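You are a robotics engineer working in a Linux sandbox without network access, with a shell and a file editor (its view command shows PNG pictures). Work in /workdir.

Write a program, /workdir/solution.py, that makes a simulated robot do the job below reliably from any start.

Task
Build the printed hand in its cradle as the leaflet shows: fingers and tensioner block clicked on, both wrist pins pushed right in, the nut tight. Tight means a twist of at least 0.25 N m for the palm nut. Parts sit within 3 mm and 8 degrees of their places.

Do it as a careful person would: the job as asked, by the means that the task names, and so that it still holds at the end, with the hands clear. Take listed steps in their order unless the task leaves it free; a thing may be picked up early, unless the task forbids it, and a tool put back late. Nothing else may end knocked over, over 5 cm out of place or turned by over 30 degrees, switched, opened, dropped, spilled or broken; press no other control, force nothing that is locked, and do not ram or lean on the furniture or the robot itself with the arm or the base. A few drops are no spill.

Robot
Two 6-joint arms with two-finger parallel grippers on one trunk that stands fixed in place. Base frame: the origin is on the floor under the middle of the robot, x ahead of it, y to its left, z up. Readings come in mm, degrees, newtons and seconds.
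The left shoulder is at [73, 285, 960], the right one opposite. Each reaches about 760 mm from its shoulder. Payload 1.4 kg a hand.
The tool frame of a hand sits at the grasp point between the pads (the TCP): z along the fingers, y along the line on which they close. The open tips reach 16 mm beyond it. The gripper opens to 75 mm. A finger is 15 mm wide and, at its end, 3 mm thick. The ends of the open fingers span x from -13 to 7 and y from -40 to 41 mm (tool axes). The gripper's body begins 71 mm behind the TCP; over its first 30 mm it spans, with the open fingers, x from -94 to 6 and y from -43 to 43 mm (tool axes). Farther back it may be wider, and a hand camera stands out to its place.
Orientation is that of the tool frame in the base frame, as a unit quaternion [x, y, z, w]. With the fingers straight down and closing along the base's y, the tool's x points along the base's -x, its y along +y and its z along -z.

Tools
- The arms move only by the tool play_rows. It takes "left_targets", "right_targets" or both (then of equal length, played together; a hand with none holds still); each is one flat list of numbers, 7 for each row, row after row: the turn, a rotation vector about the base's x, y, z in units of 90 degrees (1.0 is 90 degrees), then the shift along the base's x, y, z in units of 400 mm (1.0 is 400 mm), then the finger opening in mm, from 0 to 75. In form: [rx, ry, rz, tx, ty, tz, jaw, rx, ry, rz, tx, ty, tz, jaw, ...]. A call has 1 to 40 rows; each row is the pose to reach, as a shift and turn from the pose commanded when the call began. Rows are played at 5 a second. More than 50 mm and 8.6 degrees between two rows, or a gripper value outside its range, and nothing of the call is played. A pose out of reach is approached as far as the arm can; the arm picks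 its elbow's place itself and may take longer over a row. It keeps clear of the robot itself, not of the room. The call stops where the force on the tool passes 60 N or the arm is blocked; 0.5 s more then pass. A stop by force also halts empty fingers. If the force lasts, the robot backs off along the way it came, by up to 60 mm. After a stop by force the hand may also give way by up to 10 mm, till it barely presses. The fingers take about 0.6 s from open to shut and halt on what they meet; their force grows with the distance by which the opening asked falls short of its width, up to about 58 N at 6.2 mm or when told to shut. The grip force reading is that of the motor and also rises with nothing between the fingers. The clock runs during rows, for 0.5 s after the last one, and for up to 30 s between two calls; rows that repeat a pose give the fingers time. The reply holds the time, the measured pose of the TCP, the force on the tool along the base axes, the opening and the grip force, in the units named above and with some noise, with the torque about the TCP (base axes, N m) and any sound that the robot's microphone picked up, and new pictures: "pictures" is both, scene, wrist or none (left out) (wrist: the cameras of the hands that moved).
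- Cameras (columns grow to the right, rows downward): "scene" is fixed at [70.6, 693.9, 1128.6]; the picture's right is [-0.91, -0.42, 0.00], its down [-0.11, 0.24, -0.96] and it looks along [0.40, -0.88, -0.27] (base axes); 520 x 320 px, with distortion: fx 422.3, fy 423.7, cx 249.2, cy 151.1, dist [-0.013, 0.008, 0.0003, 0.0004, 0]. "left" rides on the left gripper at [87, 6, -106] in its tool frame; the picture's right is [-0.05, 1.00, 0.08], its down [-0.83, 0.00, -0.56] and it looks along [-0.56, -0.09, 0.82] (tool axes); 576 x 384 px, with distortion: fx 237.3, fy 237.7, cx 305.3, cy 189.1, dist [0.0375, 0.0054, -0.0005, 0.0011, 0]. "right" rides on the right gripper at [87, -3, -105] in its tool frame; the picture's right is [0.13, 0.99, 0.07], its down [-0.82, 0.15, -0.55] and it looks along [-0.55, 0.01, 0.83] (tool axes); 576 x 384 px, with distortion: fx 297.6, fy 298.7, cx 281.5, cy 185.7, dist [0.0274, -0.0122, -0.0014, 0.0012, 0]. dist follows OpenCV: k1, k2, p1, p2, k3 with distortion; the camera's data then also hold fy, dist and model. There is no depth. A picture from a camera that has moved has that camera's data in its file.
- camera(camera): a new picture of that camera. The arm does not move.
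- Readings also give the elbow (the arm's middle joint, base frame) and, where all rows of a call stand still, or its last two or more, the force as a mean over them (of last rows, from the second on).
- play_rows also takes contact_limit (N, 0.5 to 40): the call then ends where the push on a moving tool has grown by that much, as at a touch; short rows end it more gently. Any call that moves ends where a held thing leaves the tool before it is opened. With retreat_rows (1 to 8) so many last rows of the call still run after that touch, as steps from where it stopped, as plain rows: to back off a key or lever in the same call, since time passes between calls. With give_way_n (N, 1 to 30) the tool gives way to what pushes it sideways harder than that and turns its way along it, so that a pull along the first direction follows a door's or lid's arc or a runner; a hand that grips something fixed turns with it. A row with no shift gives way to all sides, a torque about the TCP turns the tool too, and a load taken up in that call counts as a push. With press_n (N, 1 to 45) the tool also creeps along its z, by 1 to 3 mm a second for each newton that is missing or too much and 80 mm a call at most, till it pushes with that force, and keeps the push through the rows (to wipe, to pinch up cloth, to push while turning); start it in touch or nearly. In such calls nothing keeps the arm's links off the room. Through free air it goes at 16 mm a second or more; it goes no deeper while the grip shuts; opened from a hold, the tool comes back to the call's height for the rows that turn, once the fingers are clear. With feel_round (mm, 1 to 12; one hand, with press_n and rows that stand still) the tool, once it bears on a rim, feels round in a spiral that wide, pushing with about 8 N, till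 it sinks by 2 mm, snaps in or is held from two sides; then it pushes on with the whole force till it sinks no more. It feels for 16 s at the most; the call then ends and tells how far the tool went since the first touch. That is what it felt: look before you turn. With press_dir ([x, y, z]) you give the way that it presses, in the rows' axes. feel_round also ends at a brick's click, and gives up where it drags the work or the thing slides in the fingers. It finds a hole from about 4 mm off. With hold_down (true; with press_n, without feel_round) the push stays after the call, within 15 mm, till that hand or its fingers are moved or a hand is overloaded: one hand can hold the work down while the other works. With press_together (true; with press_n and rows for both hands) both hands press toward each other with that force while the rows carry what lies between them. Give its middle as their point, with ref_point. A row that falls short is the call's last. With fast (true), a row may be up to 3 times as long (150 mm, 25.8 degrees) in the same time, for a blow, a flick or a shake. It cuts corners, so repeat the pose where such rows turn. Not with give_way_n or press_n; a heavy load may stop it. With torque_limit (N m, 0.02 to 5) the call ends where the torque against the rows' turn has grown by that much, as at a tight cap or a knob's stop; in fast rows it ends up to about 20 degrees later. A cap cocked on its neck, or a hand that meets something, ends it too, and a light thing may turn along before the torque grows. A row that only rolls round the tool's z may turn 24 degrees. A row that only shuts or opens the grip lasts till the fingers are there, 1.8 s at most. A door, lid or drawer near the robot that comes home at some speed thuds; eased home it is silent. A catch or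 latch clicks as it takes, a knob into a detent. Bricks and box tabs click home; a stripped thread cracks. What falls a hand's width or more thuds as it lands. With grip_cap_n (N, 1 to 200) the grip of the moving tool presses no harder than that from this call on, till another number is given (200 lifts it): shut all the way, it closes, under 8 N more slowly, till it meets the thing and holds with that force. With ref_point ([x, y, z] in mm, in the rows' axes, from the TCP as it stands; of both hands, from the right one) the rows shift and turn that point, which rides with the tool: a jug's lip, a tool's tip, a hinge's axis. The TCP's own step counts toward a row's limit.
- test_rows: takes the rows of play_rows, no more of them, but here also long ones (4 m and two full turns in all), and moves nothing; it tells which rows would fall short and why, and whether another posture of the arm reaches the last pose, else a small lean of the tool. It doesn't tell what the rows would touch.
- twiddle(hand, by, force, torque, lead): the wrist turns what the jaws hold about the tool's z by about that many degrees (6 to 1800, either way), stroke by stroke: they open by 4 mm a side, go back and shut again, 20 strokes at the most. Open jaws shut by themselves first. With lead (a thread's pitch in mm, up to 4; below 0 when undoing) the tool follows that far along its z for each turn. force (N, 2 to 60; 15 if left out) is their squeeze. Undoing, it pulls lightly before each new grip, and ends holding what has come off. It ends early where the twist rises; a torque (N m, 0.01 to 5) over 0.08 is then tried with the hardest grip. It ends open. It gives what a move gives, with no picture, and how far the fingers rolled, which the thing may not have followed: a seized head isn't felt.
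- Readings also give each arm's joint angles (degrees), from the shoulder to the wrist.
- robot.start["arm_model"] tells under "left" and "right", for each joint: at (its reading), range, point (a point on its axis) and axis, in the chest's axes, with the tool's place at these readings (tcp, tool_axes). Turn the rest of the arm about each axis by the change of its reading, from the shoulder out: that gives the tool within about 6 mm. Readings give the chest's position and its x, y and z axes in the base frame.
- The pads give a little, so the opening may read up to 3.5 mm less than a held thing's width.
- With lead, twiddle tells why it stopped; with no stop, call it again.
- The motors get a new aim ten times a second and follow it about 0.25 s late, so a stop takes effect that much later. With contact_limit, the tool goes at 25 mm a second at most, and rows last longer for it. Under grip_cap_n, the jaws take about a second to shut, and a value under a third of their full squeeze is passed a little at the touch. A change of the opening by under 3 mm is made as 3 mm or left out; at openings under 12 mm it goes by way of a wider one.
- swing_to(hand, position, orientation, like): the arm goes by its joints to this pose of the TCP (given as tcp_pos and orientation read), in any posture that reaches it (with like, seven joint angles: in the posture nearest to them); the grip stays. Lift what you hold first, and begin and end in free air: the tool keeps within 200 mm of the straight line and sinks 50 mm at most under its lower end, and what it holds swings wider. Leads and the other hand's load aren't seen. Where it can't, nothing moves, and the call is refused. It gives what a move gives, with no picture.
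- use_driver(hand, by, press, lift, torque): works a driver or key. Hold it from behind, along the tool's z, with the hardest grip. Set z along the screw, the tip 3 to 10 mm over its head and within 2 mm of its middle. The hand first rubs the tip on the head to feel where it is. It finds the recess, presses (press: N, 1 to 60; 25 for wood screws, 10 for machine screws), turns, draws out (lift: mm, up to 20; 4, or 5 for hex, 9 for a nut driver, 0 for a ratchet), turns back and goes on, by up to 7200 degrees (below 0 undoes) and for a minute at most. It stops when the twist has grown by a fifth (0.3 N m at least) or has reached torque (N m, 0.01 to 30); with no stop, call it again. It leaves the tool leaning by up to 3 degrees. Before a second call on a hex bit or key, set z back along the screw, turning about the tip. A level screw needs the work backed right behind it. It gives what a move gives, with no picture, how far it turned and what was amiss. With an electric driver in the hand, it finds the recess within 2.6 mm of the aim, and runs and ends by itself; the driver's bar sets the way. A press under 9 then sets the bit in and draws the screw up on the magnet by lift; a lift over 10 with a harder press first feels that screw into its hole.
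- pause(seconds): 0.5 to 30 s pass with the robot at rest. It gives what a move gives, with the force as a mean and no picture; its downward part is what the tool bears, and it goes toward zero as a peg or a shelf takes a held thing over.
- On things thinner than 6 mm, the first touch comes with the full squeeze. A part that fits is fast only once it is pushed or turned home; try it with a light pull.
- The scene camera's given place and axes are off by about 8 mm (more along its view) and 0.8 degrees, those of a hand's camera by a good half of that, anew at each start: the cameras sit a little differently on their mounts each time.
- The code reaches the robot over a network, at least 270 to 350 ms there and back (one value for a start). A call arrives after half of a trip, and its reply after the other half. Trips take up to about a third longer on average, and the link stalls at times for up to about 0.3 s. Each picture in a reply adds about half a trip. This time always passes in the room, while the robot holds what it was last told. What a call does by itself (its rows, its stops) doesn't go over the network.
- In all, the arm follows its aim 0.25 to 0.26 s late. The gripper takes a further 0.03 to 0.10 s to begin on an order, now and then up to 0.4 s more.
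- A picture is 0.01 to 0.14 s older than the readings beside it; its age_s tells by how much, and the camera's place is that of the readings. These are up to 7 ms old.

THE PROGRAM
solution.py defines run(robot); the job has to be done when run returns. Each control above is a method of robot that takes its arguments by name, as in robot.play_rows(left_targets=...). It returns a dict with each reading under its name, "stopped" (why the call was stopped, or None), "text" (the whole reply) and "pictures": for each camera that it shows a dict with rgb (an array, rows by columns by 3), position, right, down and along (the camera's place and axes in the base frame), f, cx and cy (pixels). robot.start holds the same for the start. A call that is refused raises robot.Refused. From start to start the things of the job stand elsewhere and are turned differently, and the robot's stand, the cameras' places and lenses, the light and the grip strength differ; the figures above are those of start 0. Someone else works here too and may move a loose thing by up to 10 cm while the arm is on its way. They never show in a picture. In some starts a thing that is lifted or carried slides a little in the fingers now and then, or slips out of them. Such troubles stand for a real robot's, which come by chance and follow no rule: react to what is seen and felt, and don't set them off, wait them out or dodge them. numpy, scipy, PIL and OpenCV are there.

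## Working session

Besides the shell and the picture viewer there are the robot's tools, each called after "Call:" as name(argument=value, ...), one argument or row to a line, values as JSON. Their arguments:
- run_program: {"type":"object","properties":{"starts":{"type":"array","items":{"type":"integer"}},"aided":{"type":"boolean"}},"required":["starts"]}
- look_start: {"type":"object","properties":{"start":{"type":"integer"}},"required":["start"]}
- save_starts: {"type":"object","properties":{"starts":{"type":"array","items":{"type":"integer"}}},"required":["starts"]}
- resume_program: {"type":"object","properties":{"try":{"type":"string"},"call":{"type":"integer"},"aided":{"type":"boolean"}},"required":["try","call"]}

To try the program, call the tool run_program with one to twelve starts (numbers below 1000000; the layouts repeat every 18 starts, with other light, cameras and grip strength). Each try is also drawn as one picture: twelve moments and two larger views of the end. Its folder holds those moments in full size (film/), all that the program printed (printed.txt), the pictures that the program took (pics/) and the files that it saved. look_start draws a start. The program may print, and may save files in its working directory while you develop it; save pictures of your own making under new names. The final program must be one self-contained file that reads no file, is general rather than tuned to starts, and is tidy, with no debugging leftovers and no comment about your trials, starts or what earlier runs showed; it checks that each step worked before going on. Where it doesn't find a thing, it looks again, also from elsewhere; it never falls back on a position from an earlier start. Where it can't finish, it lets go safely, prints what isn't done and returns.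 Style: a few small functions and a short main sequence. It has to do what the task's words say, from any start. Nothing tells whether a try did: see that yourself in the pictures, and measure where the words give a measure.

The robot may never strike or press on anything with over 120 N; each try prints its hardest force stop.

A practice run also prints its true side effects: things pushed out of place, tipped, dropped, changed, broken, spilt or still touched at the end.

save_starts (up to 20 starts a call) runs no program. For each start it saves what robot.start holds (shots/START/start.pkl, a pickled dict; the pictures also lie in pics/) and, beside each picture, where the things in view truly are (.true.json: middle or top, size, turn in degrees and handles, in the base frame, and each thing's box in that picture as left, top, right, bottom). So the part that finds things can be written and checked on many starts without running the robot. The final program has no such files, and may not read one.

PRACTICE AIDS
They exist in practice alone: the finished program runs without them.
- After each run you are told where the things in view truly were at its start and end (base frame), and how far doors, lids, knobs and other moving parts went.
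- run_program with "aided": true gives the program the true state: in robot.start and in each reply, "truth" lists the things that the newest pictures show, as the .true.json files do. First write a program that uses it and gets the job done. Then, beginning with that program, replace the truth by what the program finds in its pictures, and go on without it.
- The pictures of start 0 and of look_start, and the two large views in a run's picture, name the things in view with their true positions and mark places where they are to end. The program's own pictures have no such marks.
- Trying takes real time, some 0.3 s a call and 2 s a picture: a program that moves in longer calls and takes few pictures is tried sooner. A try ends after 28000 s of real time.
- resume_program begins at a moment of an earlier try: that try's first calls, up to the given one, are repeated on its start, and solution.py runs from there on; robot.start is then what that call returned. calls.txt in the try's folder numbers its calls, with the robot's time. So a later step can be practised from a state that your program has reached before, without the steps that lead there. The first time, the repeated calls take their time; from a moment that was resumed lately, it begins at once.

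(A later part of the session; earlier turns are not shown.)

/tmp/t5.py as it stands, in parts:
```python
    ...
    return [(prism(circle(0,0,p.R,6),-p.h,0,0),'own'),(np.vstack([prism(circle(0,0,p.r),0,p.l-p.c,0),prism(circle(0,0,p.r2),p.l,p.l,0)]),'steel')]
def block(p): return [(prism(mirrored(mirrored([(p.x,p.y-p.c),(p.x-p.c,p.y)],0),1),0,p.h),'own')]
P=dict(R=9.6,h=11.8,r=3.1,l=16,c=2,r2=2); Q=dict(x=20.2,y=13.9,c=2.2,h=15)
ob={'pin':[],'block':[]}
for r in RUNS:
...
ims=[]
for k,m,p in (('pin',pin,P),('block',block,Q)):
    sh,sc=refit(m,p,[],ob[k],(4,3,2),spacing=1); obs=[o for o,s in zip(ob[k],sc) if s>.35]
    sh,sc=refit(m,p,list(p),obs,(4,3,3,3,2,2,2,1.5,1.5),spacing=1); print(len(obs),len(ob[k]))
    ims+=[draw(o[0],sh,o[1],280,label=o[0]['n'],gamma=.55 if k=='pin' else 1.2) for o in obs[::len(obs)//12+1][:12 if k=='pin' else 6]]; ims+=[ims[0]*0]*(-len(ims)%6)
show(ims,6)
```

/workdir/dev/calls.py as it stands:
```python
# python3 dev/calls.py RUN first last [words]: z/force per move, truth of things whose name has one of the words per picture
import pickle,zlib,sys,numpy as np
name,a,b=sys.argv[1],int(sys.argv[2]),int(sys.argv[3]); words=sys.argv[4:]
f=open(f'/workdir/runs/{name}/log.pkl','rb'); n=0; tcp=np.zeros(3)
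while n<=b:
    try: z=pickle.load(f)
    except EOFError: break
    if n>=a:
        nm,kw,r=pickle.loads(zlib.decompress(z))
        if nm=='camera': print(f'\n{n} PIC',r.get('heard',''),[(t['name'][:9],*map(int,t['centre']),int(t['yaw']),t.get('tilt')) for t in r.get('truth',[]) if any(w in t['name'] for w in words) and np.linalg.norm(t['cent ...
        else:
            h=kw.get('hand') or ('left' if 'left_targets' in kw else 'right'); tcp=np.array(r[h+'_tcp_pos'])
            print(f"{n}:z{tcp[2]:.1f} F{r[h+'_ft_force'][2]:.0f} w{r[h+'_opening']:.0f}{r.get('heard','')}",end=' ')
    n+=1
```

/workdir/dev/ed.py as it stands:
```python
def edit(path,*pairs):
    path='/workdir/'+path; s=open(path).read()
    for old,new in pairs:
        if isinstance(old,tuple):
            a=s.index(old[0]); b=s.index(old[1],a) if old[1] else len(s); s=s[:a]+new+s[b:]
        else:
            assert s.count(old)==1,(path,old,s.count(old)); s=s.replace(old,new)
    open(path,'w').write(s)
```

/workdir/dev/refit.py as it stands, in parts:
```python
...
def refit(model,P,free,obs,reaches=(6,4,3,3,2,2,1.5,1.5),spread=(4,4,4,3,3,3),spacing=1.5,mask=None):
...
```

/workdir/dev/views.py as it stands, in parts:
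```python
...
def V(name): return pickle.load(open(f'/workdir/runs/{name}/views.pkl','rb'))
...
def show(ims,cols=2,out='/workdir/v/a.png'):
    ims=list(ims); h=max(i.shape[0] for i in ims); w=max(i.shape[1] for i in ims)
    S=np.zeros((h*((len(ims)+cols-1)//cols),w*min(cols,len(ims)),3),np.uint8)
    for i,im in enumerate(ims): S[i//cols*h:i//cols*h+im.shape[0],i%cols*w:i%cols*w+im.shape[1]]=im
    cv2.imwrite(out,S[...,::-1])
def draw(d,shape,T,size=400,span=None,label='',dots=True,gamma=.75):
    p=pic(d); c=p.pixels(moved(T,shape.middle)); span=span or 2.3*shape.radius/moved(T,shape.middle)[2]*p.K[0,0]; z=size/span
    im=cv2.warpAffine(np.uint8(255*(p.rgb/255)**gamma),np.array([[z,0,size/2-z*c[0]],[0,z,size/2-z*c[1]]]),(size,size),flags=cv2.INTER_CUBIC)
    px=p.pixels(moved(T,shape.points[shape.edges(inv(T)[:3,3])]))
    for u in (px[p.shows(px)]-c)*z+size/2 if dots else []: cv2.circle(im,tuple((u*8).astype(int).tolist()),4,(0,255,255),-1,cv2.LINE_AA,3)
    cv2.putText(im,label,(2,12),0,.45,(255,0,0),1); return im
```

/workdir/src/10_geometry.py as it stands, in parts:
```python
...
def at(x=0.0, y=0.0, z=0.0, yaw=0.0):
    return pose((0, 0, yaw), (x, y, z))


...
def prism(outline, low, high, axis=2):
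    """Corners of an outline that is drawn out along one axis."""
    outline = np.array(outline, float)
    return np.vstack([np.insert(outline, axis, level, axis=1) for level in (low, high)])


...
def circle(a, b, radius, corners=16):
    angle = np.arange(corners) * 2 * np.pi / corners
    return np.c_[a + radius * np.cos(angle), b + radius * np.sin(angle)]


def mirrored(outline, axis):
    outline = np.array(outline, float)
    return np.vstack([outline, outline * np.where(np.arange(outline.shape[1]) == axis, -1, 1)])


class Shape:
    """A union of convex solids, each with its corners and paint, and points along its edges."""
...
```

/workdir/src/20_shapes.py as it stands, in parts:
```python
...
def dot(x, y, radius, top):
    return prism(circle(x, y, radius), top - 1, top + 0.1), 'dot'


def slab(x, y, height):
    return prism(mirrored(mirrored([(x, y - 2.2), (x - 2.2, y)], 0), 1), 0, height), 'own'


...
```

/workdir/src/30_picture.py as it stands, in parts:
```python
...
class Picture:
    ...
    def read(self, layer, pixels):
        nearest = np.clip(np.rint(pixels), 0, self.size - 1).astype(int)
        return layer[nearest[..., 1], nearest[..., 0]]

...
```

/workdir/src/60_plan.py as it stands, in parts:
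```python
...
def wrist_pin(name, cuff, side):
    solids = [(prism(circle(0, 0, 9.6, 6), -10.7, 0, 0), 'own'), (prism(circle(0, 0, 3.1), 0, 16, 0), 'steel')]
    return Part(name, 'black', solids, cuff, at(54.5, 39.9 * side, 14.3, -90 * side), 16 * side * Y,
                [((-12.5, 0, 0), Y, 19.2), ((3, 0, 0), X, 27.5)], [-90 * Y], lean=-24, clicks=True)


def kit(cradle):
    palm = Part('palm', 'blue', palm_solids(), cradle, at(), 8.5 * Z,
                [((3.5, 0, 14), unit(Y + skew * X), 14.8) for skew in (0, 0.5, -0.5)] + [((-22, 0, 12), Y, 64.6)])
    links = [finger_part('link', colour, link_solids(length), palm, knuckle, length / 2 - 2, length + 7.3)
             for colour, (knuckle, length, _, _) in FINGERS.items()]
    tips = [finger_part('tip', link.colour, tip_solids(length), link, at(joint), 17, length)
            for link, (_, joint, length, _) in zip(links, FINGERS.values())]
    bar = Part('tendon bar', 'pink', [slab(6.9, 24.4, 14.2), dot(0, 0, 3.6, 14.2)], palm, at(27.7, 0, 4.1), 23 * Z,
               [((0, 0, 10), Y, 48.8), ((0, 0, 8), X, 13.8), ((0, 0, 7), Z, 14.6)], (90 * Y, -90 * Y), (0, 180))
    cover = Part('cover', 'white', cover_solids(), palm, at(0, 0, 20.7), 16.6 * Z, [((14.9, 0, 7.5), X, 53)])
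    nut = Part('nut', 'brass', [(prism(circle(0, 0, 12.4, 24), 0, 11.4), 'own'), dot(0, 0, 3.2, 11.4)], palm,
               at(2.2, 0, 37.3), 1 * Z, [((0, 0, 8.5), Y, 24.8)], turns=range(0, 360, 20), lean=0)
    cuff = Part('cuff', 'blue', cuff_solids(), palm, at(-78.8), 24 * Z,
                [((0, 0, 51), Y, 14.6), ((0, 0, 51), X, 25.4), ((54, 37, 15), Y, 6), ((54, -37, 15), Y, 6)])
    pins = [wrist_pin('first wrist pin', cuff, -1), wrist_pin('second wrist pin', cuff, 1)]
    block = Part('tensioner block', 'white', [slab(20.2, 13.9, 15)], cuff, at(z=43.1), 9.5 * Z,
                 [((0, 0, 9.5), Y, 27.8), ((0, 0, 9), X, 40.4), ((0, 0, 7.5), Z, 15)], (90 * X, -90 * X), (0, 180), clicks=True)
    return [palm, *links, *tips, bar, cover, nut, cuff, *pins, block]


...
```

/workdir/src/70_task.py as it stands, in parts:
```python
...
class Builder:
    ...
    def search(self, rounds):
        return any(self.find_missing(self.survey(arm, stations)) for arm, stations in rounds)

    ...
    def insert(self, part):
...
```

View /workdir/v/a.png

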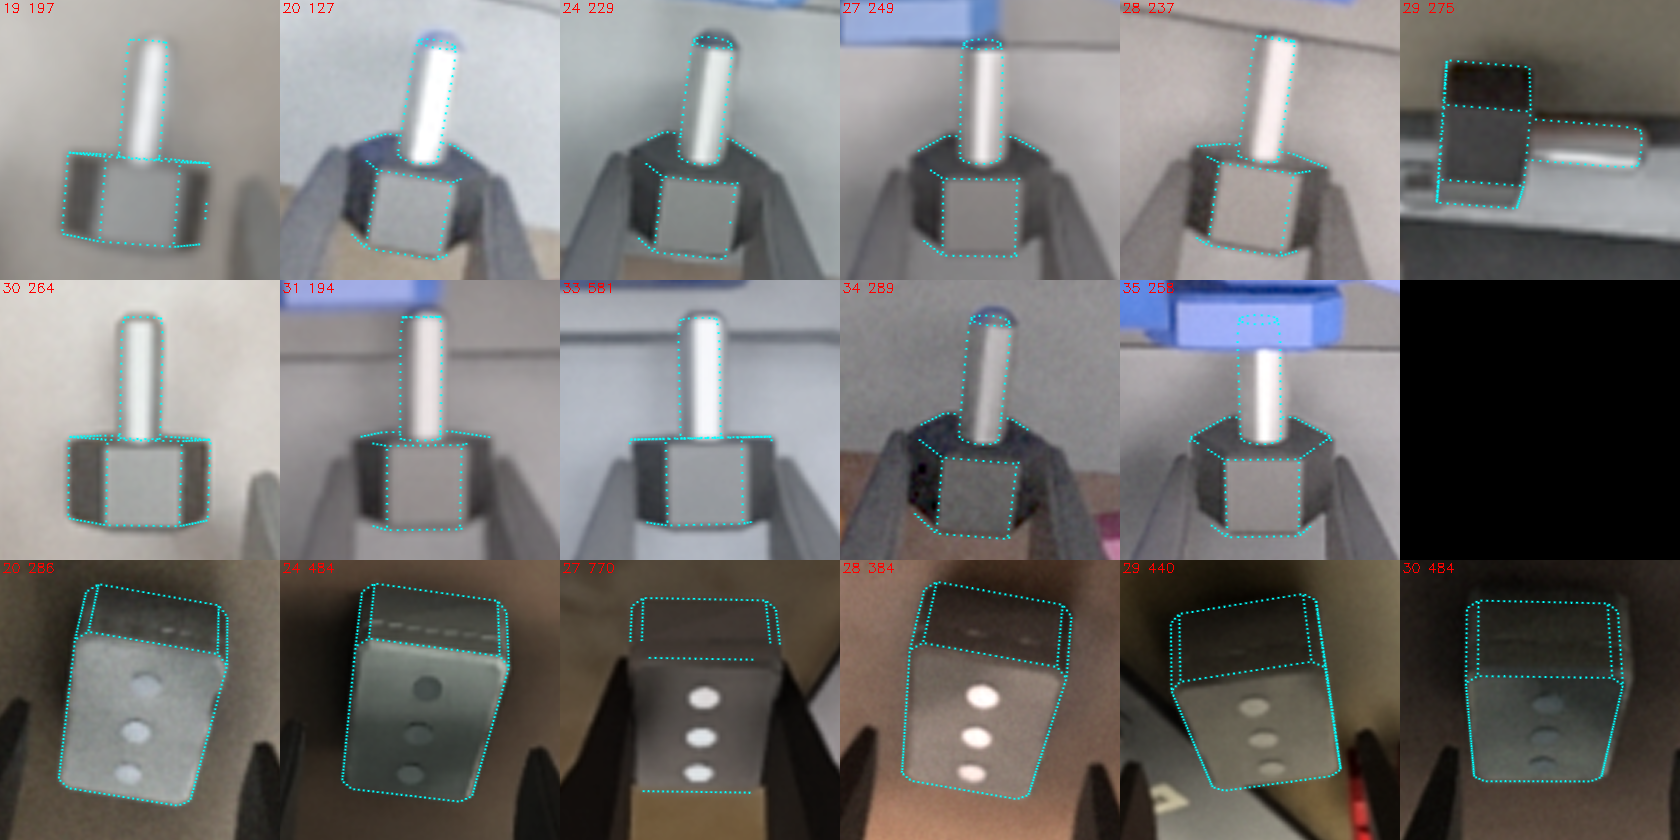

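```bash
cd /workdir && python3 - <<'EOF'
s=open('/tmp/t5.py').read()
s=s.replace("def block(p): return [(prism(mirrored(mirrored([(p.x,p.y-p.c),(p.x-p.c,p.y)],0),1),0,p.h),'own')]",
"""def block(p):
    o=lambda x,y,c: mirrored(mirrored([(x,y-c),(x-c,y)],0),1)
    return [(np.vstack([prism(o(p.x,p.y,p.c),0,p.h-p.ez),prism(o(p.x-p.e,p.y-p.e,p.c),p.h,p.h)]),'own')]+[dot(k*p.d,0,p.r,p.h+p.dz) for k in (-1,0,1)]""")
s=s.replace("Q=dict(x=20.2,y=13.9,c=2.2,h=15)","Q=dict(x=19.9,y=13.9,c=2.2,h=17,e=1.2,ez=1.2,d=12,r=2.4,dz=.3)").replace("(('pin',pin,P),('block',block,Q))","(('block',block,Q),)").replace("(4,3,3,3,2,2,2,1.5,1.5)","(4,3,3,3,2,2,2,2,2,1.5,1.5,1.5)").replace("else 1.2","else .8")
open('/tmp/t5b.py','w').write(s)
EOF
python3 /tmp/t5b.py | tail -2;  awk '/PLAN tens/{f=1} f' runs/020_start29/log.txt | cut -c1-150 | head -40
```

```text
resid 0.136 edges 0.72 x=19.4 y=13.9 c=2.2 h=17.6 e=0.2 ez=2.3 d=11.6 r=2.8 dz=0.6
37 40
#359 t=75 PLAN tensioner block at [397 305 737 156 0] left cost 4 w 38 lean 12  relay [450 380 737 90 0]
  #361 confirm True e=0.78 c=0.42 lat 0.6 ray -0.7 rot 1.3 
  #365 find tensioner block 1v 0.38 NOT FOUND 
  #384 find tensioner block 8v 0.49 [401 304 737 -24 0] 
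  #384 confirm False e=0.16 c=0.39 lat 2.1 ray -0.5 rot 0.4 
#384 t=79 PLAN tensioner block at [401 304 737 -24 0] left cost 4 w 38 lean 12  relay [450 380 737 -105 0]
  #387 confirm True e=0.75 c=0.50 lat 0.7 ray -1.9 rot 1.0 
  #390 find tensioner block 1v 0.38 NOT FOUND 
  #408 find tensioner block 8v 0.48 [401 303 737 -24 0] 
  #408 confirm False e=0.21 c=0.45 lat 3.9 ray 0.0 rot 1.8 
#408 t=82 PLAN tensioner block at [401 303 737 -24 0] left cost 4 w 38 lean 12  relay [450 380 737 -120 0]
  #411 confirm True e=0.76 c=0.45 lat 1.2 ray -0.4 rot 1.2 
  #414 find tensioner block 1v 0.38 NOT FOUND 
  #432 find tensioner block 8v 0.48 [401 304 737 -24 0] 
  #432 confirm False e=0.26 c=0.58 lat 1.0 ray -0.3 rot 4.4 
#432 t=85 PLAN tensioner block at [401 304 737 -24 0] left cost 12 w 26 lean 24  
  #435 confirm True e=0.65 c=0.66 lat 0.1 ray 1.5 rot 1.8 
  #440 confirm True e=0.53 c=0.31 lat 0.1 ray -1.4 rot 1.3 
  #450 hold w=24.8 e=0.56 c=0.17 lat 2.2 ray 0.1 rot 3.2 [0.9 -2.2 0.2 0.2 -0.3 -0.3] 
  #452 hold w=24.8 e=0.58 c=0.35 lat 0.3 ray -0.9 rot 0.4 [0.7 -2.4 0.2 0.1 -0.4 -0.5] 
  #459 hold w=24.8 e=0.68 c=0.35 lat 0.4 ray -0.9 rot 1.1 [1.1 -2.6 0.5 0.3 -0.3 -0.4] 
  #465 hold w=24.8 e=0.63 c=0.36 lat 0.2 ray -1.7 rot 1.2 [1.2 -2.9 0.6 0.4 -0.3 -0.5] 
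  #465 LOWER tensioner block [-0.8 -0.4 -0.0 4.3 -1.3 2.6] base [1.0 0.0 0.1 -2.9 2.1 -0.2]
  #467 hold w=24.8 e=0.68 c=0.36 lat 0.3 ray -0.8 rot 0.7 [1.5 -2.4 0.8 0.5 -0.3 -0.4] 
  #470 hold w=24.8 e=0.68 c=0.34 lat 0.0 ray -0.9 rot 0.2 [1.5 -2.4 0.8 0.5 -0.3 -0.5] 
  #477 hold w=24.8 e=0.63 c=0.36 lat 0.4 ray -2.0 rot 1.2 [1.4 -2.8 0.7 0.6 -0.3 -0.6] 
  #477 LOWER tensioner block [0.3 -0.4 0.8 2.0 -0.6 1.6] base [0.3 0.2 -0.3 -1.4 1.0 0.1]
      #478 press 12 [-5 1 14] [-0.16 -0.41 -0.02] [0.0 0.4 0.0 0.7 0.4 0.1] 
      #479 press 22 [-0 1 23] [-0.31 -0.58 0.00] [0.1 0.4 0.2 3.8 -0.5 0.3] 
      #480 press 32 [-3 2 31] [-0.47 -0.85 -0.01] [-0.4 1.6 0.6 10.1 0.7 3.3] 
      #481 press 42 [-1 1 36] [-0.53 -1.03 -0.03] [-0.5 2.0 0.5 10.9 1.9 3.7] 
    #482 play_rows F=[0.2, -0.1, 2.4] w=24.8 stopped in row 4 (left hand): the arm was blocked; the commanded pose is now the measured one
      #483 press 52 [3 -1 0] [0.02 0.00 -0.01] [0.3 -0.9 -0.2 -3.3 -1.3 0.1] 
  #488 RESULT tensioner block e=0.54 c=0.40 lat 3.0 ray -3.4 rot 1.2 [0.1 0.0 0.7 -0.2 -1.8 0.1] 
  #488 FAST tensioner block False real=943
NOT DONE tensioner block
```

View /workdir/v/a.png

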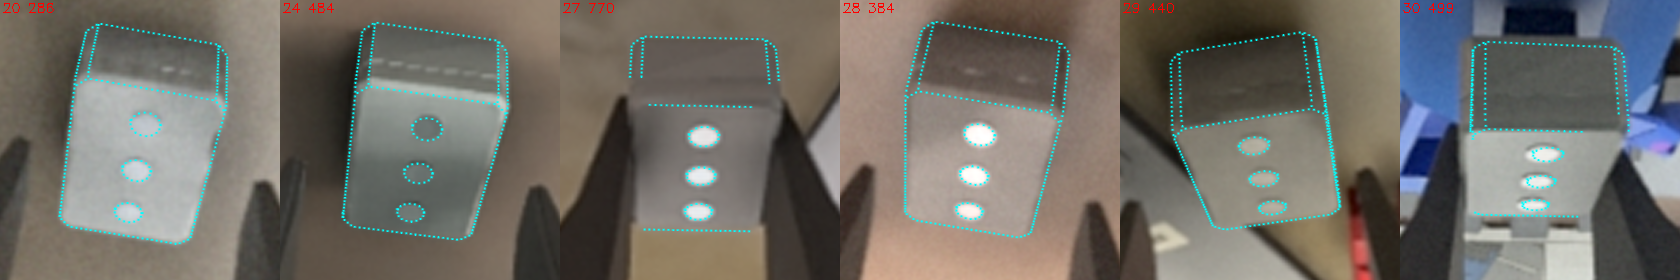

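```bash
cd /workdir && cat > /tmp/t6.py <<'EOF'
exec(open('/workdir/dev/refit.py').read())
sh=Shape([slab(20.2,13.9,15)]); ims=[]
for r,ns in (('29',(361,365,414,435)),('24',(484,)),('20',(286,)),('30',(499,505)),):
    D=V('020_start'+r)
    for n in ns:
        n=min(D,key=lambda k:abs(k-n)); d=D[n]
        T=d['seen'].get('tensioner block')
        if T is None:
            e=D[361]; T=e['seen']['tensioner block'].copy(); T[:3,3]*=e['scale']; T=inv(d['camera'])@e['camera']@T; T[:3,3]/=e['scale']
        ims.append(draw(d,sh,T,400,label=f'{r} {n}',gamma=.8,dots=0))
show(ims,4)
EOF
python3 /tmp/t6.py; grep -l tensioner shots/*/pics/*.true.json | head -3; grep -h -i "tension" runs/020_start2*/*.txt 2>/dev/null | grep -v "^#\|^  #\|^tens\|NOT" | head -5; ls runs/020_start29
```

```text
calls.txt
film
film.png
log.pkl
log.txt
pics
printed.txt
solution.py
views.pkl
```

View /workdir/v/a.png

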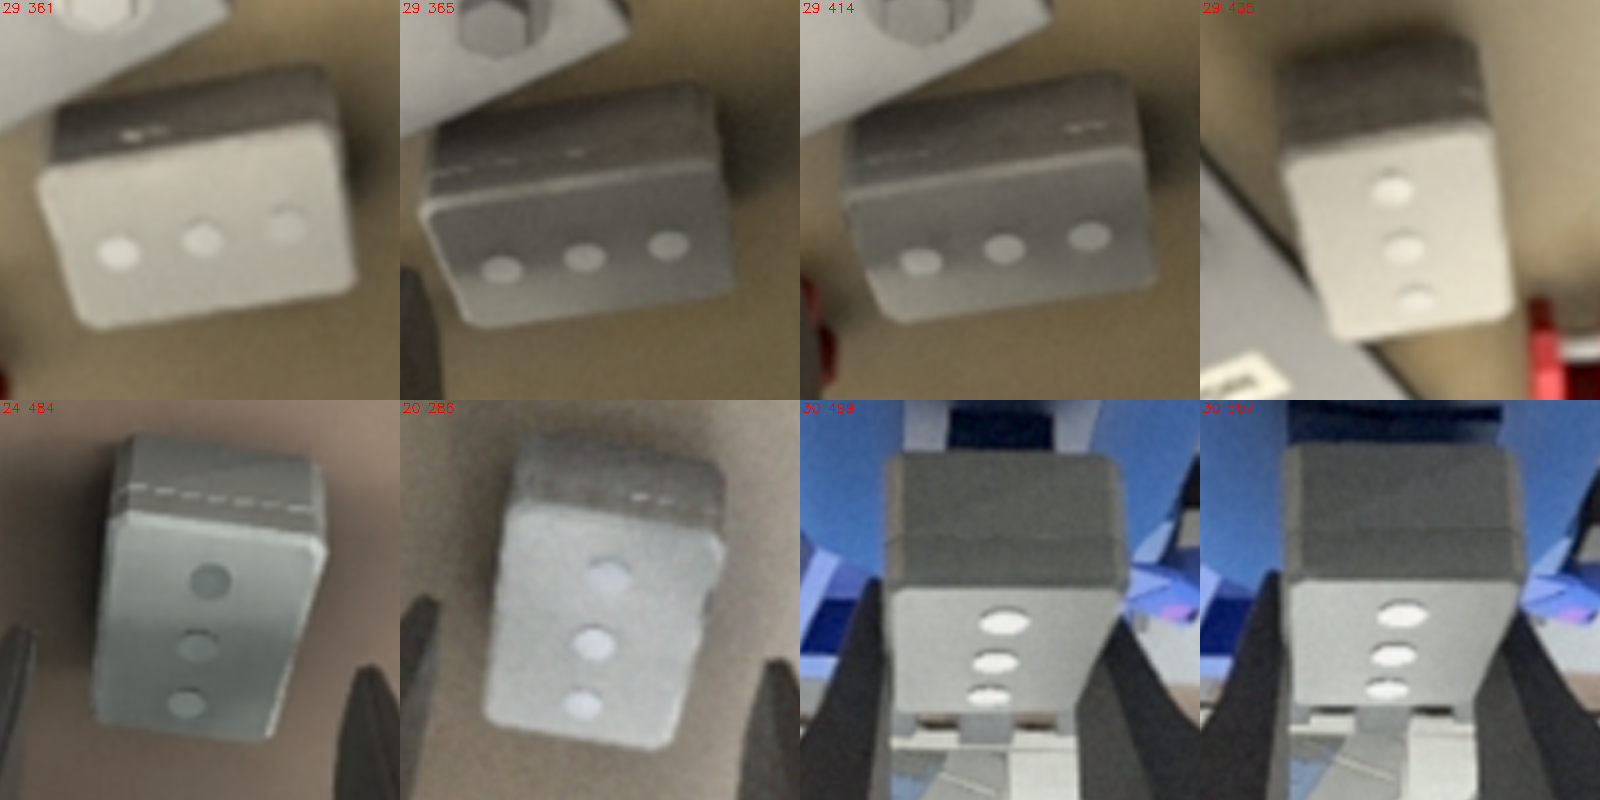

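```bash
cd /workdir && python3 - <<'EOF'
import sys; sys.path.insert(0,'dev')
from ed import edit
edit('src/60_plan.py',
("[slab(20.2, 13.9, 15)], cuff, at(z=43.1), 9.5 * Z,\n                 [((0, 0, 9.5), Y, 27.8), ((0, 0, 9), X, 40.4), ((0, 0, 7.5), Z, 15)]",
 "[slab(19.7, 13.8, 17), *(dot(x, 0, 2.8, 17.5) for x in (-11.6, 0, 11.6))],\n                 cuff, at(z=43.1), 9.7 * Z,\n                 [((0, 0, 10), Y, 27.6), ((0, 0, 9), X, 39.6), ((0, 0, 8.5), Z, 17.4)]"),
("-10.7, 0, 0), 'own'), (prism(circle(0, 0, 3.1), 0, 16, 0)","-11.1, 0, 0), 'own'), (prism(circle(0, 0, 2.9), 0, 16.2, 0)"),
("at(54.5, 39.9 * side, 14.3, -90 * side), 16 * side * Y","at(54.4, 40.2 * side, 14.4, -90 * side), 17 * side * Y"),
("((3, 0, 0), X, 27.5)","((3, 0, 0), X, 28.2)"))
EOF
awk '/PLAN first/{f=1} f' runs/020_start27/log.txt | grep -v "hold w" | cut -c1-150 | head -34; grep -h "confirm False" -B2 runs/020_start{24,28,30,33,34,35}/log.txt | grep -v "^--" | cut -c1-130
```

```text
#209 t=72 PLAN first wrist pin at [394 -695 756 32 0] right cost 6 w 17 lean -13  
  #212 confirm True e=0.53 c=0.73 lat 0.6 ray 1.7 rot 1.5 | true [-0.8 0.7 0.2] 30 90
  #216 confirm True e=0.53 c=0.94 lat 0.5 ray 1.0 rot 1.9 | true [-0.7 0.3 0.3] 30 90
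  #236 LOWER first wrist pin [-1.3 1.2 -0.3 -14.1 3.1 2.6] base [0.9 0.6 0.1 1.7 0.2 -0.0]
  #247 LOWER first wrist pin [-1.8 1.3 -0.6 -14.2 3.4 2.5] base [0.7 0.8 0.1 1.9 -0.3 -0.1]
  #260 LOWER first wrist pin [-1.6 1.5 0.2 -14.3 4.2 1.3] base [0.6 0.7 0.1 2.1 -0.3 -0.1]
  #279 LOWER first wrist pin [-0.1 0.3 0.5 -14.7 0.6 -0.2] base [0.0 0.0 0.0 0.0 0.0 -0.0]
  #290 LOWER first wrist pin [-1.6 0.9 0.1 -14.4 2.8 1.3] base [0.2 0.9 0.3 2.1 -0.5 -0.2]
  #300 LOWER first wrist pin [-1.0 2.0 -0.6 -14.4 5.3 0.9] base [0.9 0.7 0.1 2.1 -0.1 -0.1]
first wrist pin: it did not go in
#309 t=81 PLAN first wrist pin at [411 -638 756 -120 0] right cost 3 w 17 lean -11  
  #311 confirm True e=0.51 c=0.83 lat 0.8 ray 1.3 rot 1.8 | true [-0.5 0.5 -0.4] -120 90
  #314 confirm True e=0.55 c=0.93 lat 0.2 ray -1.0 rot 1.1 | true [-0.4 0.8 -0.4] -120 90
  #337 LOWER first wrist pin [-0.6 1.1 0.6 -14.8 0.6 -0.1] base [0.0 0.0 0.0 0.0 0.0 -0.0]
  #353 LOWER first wrist pin [-1.3 1.3 0.2 -14.2 -3.3 1.3] base [0.2 0.4 0.3 -3.5 -0.8 -0.1]
  #370 LOWER first wrist pin [-0.1 1.6 -0.8 -8.4 1.7 0.0] base [0.5 0.2 1.5 -3.7 -1.4 0.1]
  #385 LOWER first wrist pin [-1.0 0.2 -0.9 -14.4 -2.3 -1.5] base [-0.5 0.3 1.5 -3.3 -1.9 -0.1]
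  #400 LOWER first wrist pin [-3.2 1.0 0.0 -7.2 -6.6 11.8] base [0.1 0.7 1.3 -3.9 -1.6 0.0]
  #416 LOWER first wrist pin [-1.2 2.1 -0.6 -8.8 1.5 1.3] base [0.7 0.5 1.7 -3.7 -1.2 0.0]
first wrist pin: it did not go in
#425 t=95 PLAN first wrist pin at [411 -638 757 -120 0] right cost 3 w 17 lean -11  
  #427 confirm True e=0.50 c=0.81 lat 0.9 ray 0.4 rot 1.1 | true [-0.5 0.6 -0.6] -120 90
  #430 confirm True e=0.56 c=0.91 lat 0.3 ray 0.7 rot 0.9 | true [-0.2 0.7 -0.6] -120 90
  #445 LOWER first wrist pin [-0.5 0.4 -0.5 -14.9 -1.6 0.9] base [0.0 0.0 0.0 0.0 0.0 0.0]
  #459 LOWER first wrist pin [-0.7 1.1 0.6 -15.1 1.0 0.4] base [0.0 0.0 0.0 0.0 0.0 -0.0]
  #480 LOWER first wrist pin [-1.6 1.7 -0.7 -9.1 1.4 0.4] base [0.6 0.5 1.9 -4.0 -1.3 -0.0]
  #495 LOWER first wrist pin [-1.5 -0.2 -0.3 -8.2 0.9 -1.0] base [-0.1 1.0 1.2 -4.0 -1.8 -0.0]
  #511 LOWER first wrist pin [-1.2 -0.5 -1.0 -14.6 -1.8 -2.6] base [-0.6 0.3 1.6 -3.3 -1.9 -0.1]
  #526 LOWER first wrist pin [-0.7 0.7 -0.5 -8.7 1.8 -0.6] base [0.4 0.2 1.6 -3.5 -1.4 -0.0]
first wrist pin: it did not go in
#535 t=115 PLAN first wrist pin at [411 -638 757 -120 0] right cost 3 w 17 lean -12  
  #537 confirm True e=0.50 c=0.80 lat 1.3 ray 0.6 rot 1.9 | true [-0.2 0.1 -0.7] -120 90
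  #541 confirm True e=0.56 c=0.90 lat 0.4 ray 0.6 rot 1.5 | true [-0.2 0.4 -0.7] -120 90
  #571 LOWER first wrist pin [-0.6 1.1 -1.0 -8.3 1.5 1.3] base [0.5 0.9 1.7 -3.5 -1.3 -0.0]
#309 t=68 PLAN second wrist pin at [456 -574 757 -159 0] right cost 10 w 17 lean 6  relay [451 -578 757 -120 0]
  #311 find second wrist pin 1v 0.56 [472 -627 757 -160 0] | true [-0.7 -0.1 0.2] 82 90
  #311 confirm False e=0.23 c=0.00 lat 4.7 ray 1.0 rot 2.2 | true [-0.7 -0.1 0.2] 82 90
#311 t=69 PLAN second wrist pin at [472 -627 757 -160 0] right cost 11 w 17 lean -30  relay [451 -518 757 -120 0]
  #314 find second wrist pin 1v 0.44 [475 -635 757 -159 0] | true [-2.3 0.1 0.2] 22 90
  #314 confirm False e=0.03 c=0.25 lat 0.7 ray -0.1 rot 0.3 | true [-2.3 0.1 0.2] 22 90
  #44 confirm True e=0.64 c=0.84 lat 0.7 ray -3.6 rot 1.1 | true [1.1 1.3 -1.3] -68 0
  #47 find palm 1v 0.35 [634 -79 745 20 0] | true [7.4 2.3 -1.4] -73 0
  #47 confirm False e=0.44 c=0.91 lat 4.6 ray 1.6 rot 1.0 | true [7.4 2.3 -1.4] -73 0
#217 t=64 PLAN first wrist pin at [371 118 752 120 0] right cost 3 w 18 lean -25  
  #223 find first wrist pin 1v 0.44 [416 40 752 120 0] | true [5.5 -5.6 -1.3] 119 90
  #223 confirm False e=0.20 c=0.63 lat 4.3 ray -1.0 rot 2.5 | true [5.5 -5.6 -1.3] 119 90
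#223 t=65 PLAN first wrist pin at [416 40 752 120 0] right cost 3 w 18 lean -13  
  #225 find first wrist pin 1v 0.29 [427 24 752 -61 0] | true [-6.4 12.2 -1.3] 119 90
  #225 confirm False e=0.15 c=0.10 lat 4.7 ray 0.3 rot 1.2 | true [-6.4 12.2 -1.3] 119 90
  #227 confirm True e=0.53 c=0.69 lat 0.1 ray -1.0 rot 3.0 | true [-6.2 12.5 -1.5] 119 90
  #230 find first wrist pin 1v 0.46 [422 32 753 119 0] | true [1.0 -0.7 -1.7] 119 90
  #230 confirm False e=0.18 c=0.10 lat 0.1 ray 0.5 rot 1.3 | true [1.0 -0.7 -1.7] 119 90
  #421 confirm True e=0.44 c=0.84 lat 7.0 ray 2.2 rot 2.9 | true [-2.9 2.4 0.7] 13 0
  #424 find cuff 1v 0.28 [327 -58 735 98 1] | true [-2.5 -1.2 0.7] 13 0
  #424 confirm False unseen | true [-2.5 -1.2 0.7] 13 0
  #521 find first wrist pin 1v 0.27 NOT FOUND 
  #539 find first wrist pin 8v 0.39 [299 -465 743 -30 0] | true [-1.1 -0.8 -0.3] 147 90
  #539 confirm False unseen | true [-1.1 -0.8 -0.3] 147 90
  #65 find palm 1v 0.19 NOT FOUND 
  #83 find palm 8v 0.45 [369 -2 732 111 0] | true [-0.8 1.1 -0.1] 21 0
  #83 confirm False e=0.02 c=0.09 lat 2.4 ray -2.0 rot 1.3 | true [-0.8 1.1 -0.1] 21 0
#272 t=77 PLAN first wrist pin at [451 -42 741 120 0] right cost 2 w 19 lean -24  
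  #275 find first wrist pin 1v 0.45 [460 -38 741 122 0] | true [0.1 -0.3 -1.0] 122 90
  #275 confirm False e=0.25 c=0.14 lat 0.7 ray 0.2 rot 3.5 | true [0.1 -0.3 -1.0] 122 90
  #46 find palm 1v 0.19 NOT FOUND 
  #65 find palm 8v 0.50 [558 125 736 128 0] | true [-0.8 -0.4 0.3] 38 0
  #65 confirm False unseen | true [-0.8 -0.4 0.3] 38 0
```

```bash
cd /workdir && grep -l -i "not in the hand\|thud\|left the\|slip" runs/*/log.txt; grep -h -i "not in the hand\|thud\|left the\|slip" runs/*/log.txt | cut -c1-200 | head; grep -c "hold w" runs/0{09,12,19,20}*/log.txt | tr '\n' ' '; echo; python3 - <<'EOF'
import re,glob
for f in sorted(glob.glob('/workdir/runs/0[12][290]*/log.txt')):
    part=''
    for l in open(f):
        if m:=re.search(r'PLAN (.*?) at',l): part=m[1]
        if (m:=re.search(r'hold w=(\S+) e=(\S+) c=(\S+) lat (\S+) ray (\S+) rot (\S+)',l)) and part!='cuff' and (float(m[4])>3.2 or float(m[2])<.3): print(f[14:25],part,l.strip()[:125])
        if 'hold w' in l and 'unseen' in l: print(f[14:25],part,l.strip()[:100])
EOF
```

```text
runs/009_start19/log.txt
runs/012_start22/log.txt
runs/012_start25/log.txt
runs/015_start25/log.txt
runs/015_start26/log.txt
runs/015_start30/log.txt
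runs/019_start18/log.txt
TROUBLE yellow tip it is not in the hand
TROUBLE green link it is not in the hand
    raise Trouble('it is not in the hand')
<run_path>.Trouble: it is not in the hand
    raise Trouble('it is not in the hand')
<run_path>.Trouble: it is not in the hand
TROUBLE cuff it is not in the hand
    raise Trouble('it is not in the hand')
<run_path>.Trouble: it is not in the hand
    raise Trouble('it is not in the hand')
runs/009_start18/log.txt:60 runs/009_start19/log.txt:74 runs/012_start18/log.txt:122 runs/012_start22/log.txt:4 runs/012_start25/log.txt:110 runs/019_start18/log.txt:71 runs/019_start19/log.txt:0 runs/019_start20/log.txt:0 runs/019_start21/log.txt:0 runs/019_start24/log.txt:0 runs/019_start27/log.txt:0 runs/019_start28/log.txt:0 runs/019_start29/log.txt:0 runs/019_start30/log.txt:0 runs/019_start31/log.txt:0 runs/019_start33/log.txt:0 runs/019_start34/log.txt:0 runs/020_start19/log.txt:29 runs/020_start20/log.txt:20 runs/020_start21/log.txt:0 runs/020_start24/log.txt:40 runs/020_start27/log.txt:102 runs/020_start28/log.txt:38 runs/020_start29/log.txt:32 runs/020_start30/log.txt:75 runs/020_start31/log.txt:51 runs/020_start33/log.txt:79 runs/020_start34/log.txt:41 runs/020_start35/log.txt:44 
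020_start30 tensioner block #496 hold w=25.4 e=0.31 c=0.57 lat 3.8 ray -1.5 rot 1.6 [-0.5 -0.7 0.9 3.8 1.9 1.8]
020_start30 tensioner block #499 hold w=25.4 e=0.48 c=0.55 lat 3.3 ray -2.8 rot 0.9 [-0.5 -0.4 0.9 2.3 1.9 0.6]
020_start30 tensioner block #509 hold w=25.4 e=0.42 c=0.50 lat 3.3 ray -0.9 rot 1.0 [-0.5 -1.3 0.7 4.2 2.1 1.5]
020_start30 tensioner block #536 hold w=25.3 e=0.37 c=0.50 lat 3.5 ray -0.3 rot 2.1 [-0.7 -1.3 0.5 4.7 2.0 0.8]
020_start30 tensioner block #549 hold w=25.3 e=0.32 c=0.50 lat 3.4 ray 0.1 rot 1.5 [-0.8 -1.3 0.1 4.8 2.0 0.5]
020_start30 tensioner block #553 hold w=25.3 e=0.50 c=0.59 lat 3.3 ray -1.2 rot 1.3 [-0.6 -0.6 -0.3 3.2 2.2 -0.8]
020_start30 tensioner block #580 hold w=25.3 e=0.37 c=0.49 lat 3.4 ray 1.1 rot 0.8 [-0.9 -1.1 -0.4 4.9 2.0 0.1]
```

```bash
cd /workdir && grep -h -i -B3 -A6 "not in the hand\|thud\|left the\|slip" runs/019_start18/log.txt | cut -c1-170 | head -24; for r in 009_start19 012_start25; do grep -B5 "TROUBLE.*not in the hand" runs/$r/log.txt | cut -c1-150; done; tail -n+2 runs/012_start22/log.txt | grep -B4 "TROUBLE.*not in" | cut -c1-150; for r in 25 26 30; do grep -B14 "Trouble: it is not in the hand" runs/015_start$r/log.txt | grep "#" | tail -2 | cut -c1-150; done
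```

```text
      #1248 grip () w=23.5 56.2 
      #1249 press 5 [3 0 4] [0.04 0.23 0.17] [0.0 -0.8 0.5 -2.6 -0.5 2.4] 
      rub 6 0.05 w=21.7 [-0.1 -2.1 -0.4 -10.1 -0.8 2.8]
    #1251 play_rows F=[0.3, -0.2, 0.3] w=0.0 stopped in row 4 (right hand): the held thing left the tool; the commanded pose is now the measured one
      rub 6 -0.01 w=0.0 [-1.2 -4.4 -20.1 -17.8 7.7 1.5]
  #1252 WIND False z=32.0 w=0.0 tq=-0.01
      rub 6 0.14 w=23.8 [-0.5 -0.9 -0.9 -3.7 1.1 2.7]
    #1265 play_rows F=[1.2, 0.1, 0.7] w=0.0 stopped in row 6 (right hand): the held thing left the tool; the commanded pose is now the measured one
      rub 6 0.0 w=0.0 [0.0 -3.8 -0.2 -18.3 -0.8 1.3]
  #1266 WIND False z=31.3 w=0.0 tq=0.0
      rub 6 0.17 w=23.8 [-0.4 -0.6 -1.0 -4.1 1.2 3.0]
    #1282 play_rows F=[-0.2, 2.1, 1.0] w=1.8 stopped in row 6 (right hand): the held thing left the tool; the commanded pose is now the measured one
      rub 6 0.05 w=0.0 [0.3 -3.9 0.3 -18.8 -1.6 1.8]
  #1283 WIND False z=30.9 w=0.0 tq=0.05
      rub 6 0.2 w=23.8 [-0.4 -1.0 -1.1 -3.5 0.9 2.4]
      #1294 grip () w=23.5 57.0 
      #1295 press 5 [2 2 2] [0.02 0.17 0.18] [-0.3 -0.9 0.4 -3.2 0.8 1.5] 
      rub 6 0.05 w=21.4 [-0.2 -2.0 -0.5 -9.2 -0.5 2.2]
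    #1297 play_rows F=[-0.4, -0.1, 0.2] w=0.0 stopped in row 3 (right hand): the held thing left the tool; the commanded pose is now the measured one
      rub 6 -0.01 w=0.0 [-1.1 -3.9 -28.1 -17.4 8.9 1.0]
  #1298 WIND False z=31.0 w=0.0 tq=-0.01
      rub 6 0.15 w=23.8 [-0.9 -0.7 -1.0 -2.2 0.6 2.4]
    #1309 play_rows F=[0.7, -1.0, 0.5] w=0.0 stopped in row 6 (right hand): the held thing left the tool; the commanded pose is now the measured one
      rub 6 0.0 w=0.0 [-0.2 -3.7 -0.1 -18.7 -1.6 1.0]
   eased [ 3.8  0.7 -1.1]
   RESULT 0.56 [-1.7  1.  -0.3  3.9 -1.5 -0.8]
#399 t=83 PLAN yellow tip at [ 237. -274.  743.  161.    0.] right cost 45 w 43 lean -18 (12, 0, -20) relay [ 342. -427.  742.  -60.    0.]
  #401 find yellow tip 1v 0.25 [ 237. -274.  742.  161.    0.] | true r tip d=[ 0.9  1.2 -0.3] yaw 76.0 tilt 0
    #402 play_rows {} F=[0.2, -1.4, 0.8] w=55.7 right hand out of reach, approached as far as the arm can: row 3 (row 3: the arm would meet the robot'
TROUBLE yellow tip it is not in the hand
  #1113 confirm False e=0.25 c=0.88 lat 3.0 ray 4.3 rot 0.8 | true [0.0 -4.6 7.1] 56 11
#1113 t=117 PLAN cuff at [417 479 746 148 1] left cost 4 w 14 lean 12  relay [434 473 746 120 0]
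  #1116 confirm True e=0.50 c=0.87 lat 6.6 ray -0.0 rot 1.4 | true [-6.3 -0.6 6.9] 56 11
  #1120 confirm True e=0.47 c=0.87 lat 1.8 ray 2.7 rot 2.2 | true [-6.2 0.1 6.9] 57 11
  #1133 hold w=9.8 e=0.39 c=0.75 lat 4.4 ray 1.4 rot 1.5 [-1.7 0.3 0.2 6.2 1.6 6.7] | true [-1.3 0.5 1.4] 57 11
TROUBLE cuff it is not in the hand
  #72 RESULT palm e=0.57 c=0.72 lat 1.6 ray -1.8 rot 0.6 [0.0 -0.5 -0.1 0.8 0.4 0.2] | true [-1.5 -1.0 0.2] -91 0
#72 t=66 PLAN green link at [539 -91 735 -71 1] right cost 24 w 15 lean 5  
  #74 confirm True e=0.63 c=0.78 lat 0.2 ray -2.7 rot 0.8 | true [-1.6 -1.5 -1.4] -150 0
  #78 confirm True e=0.56 c=0.76 lat 0.3 ray -3.0 rot 0.7 | true [-2.2 -1.3 -0.8] -150 0
TROUBLE green link it is not in the hand
```

```bash
cd /workdir && python3 dev/calls.py 012_start22 78 95 link | cut -c1-420; echo; for r in 25 26 30; do grep -B22 "Trouble: it is not in the hand" runs/015_start$r/log.txt | grep "#\|line" | tail -7 | cut -c1-130 | head -4; done
```

```text
78 PIC  []
79:z772.4 F0 w27 80:z767.9 F-2 w27 81:z767.4 F-0 w27 82:z769.5 F2 w27 83:z770.2 F-1 w27 84:z772.6 F-2 w27 85:z776.6 F1 w27 86:z766.2 F6 w27 87:z764.5 F11 w27 88:z763.0 F16 w27 89:z762.7 F20 w27 90:z760.6 F23 w27 91:z760.6 F26 w27 92:z759.5 F26 w27 93:z754.1 F30 w27 94:z754.4 F28 w27 95:z754.6 F30 w0 

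  File "solution.py", line 558, in glide
  File "solution.py", line 550, in follow
  File "solution.py", line 1469, in run
  File "solution.py", line 1409, in run
  File "solution.py", line 1437, in g
  File "solution.py", line 1212, in inspect_hold
  File "solution.py", line 1469, in run
  File "solution.py", line 1409, in run
```

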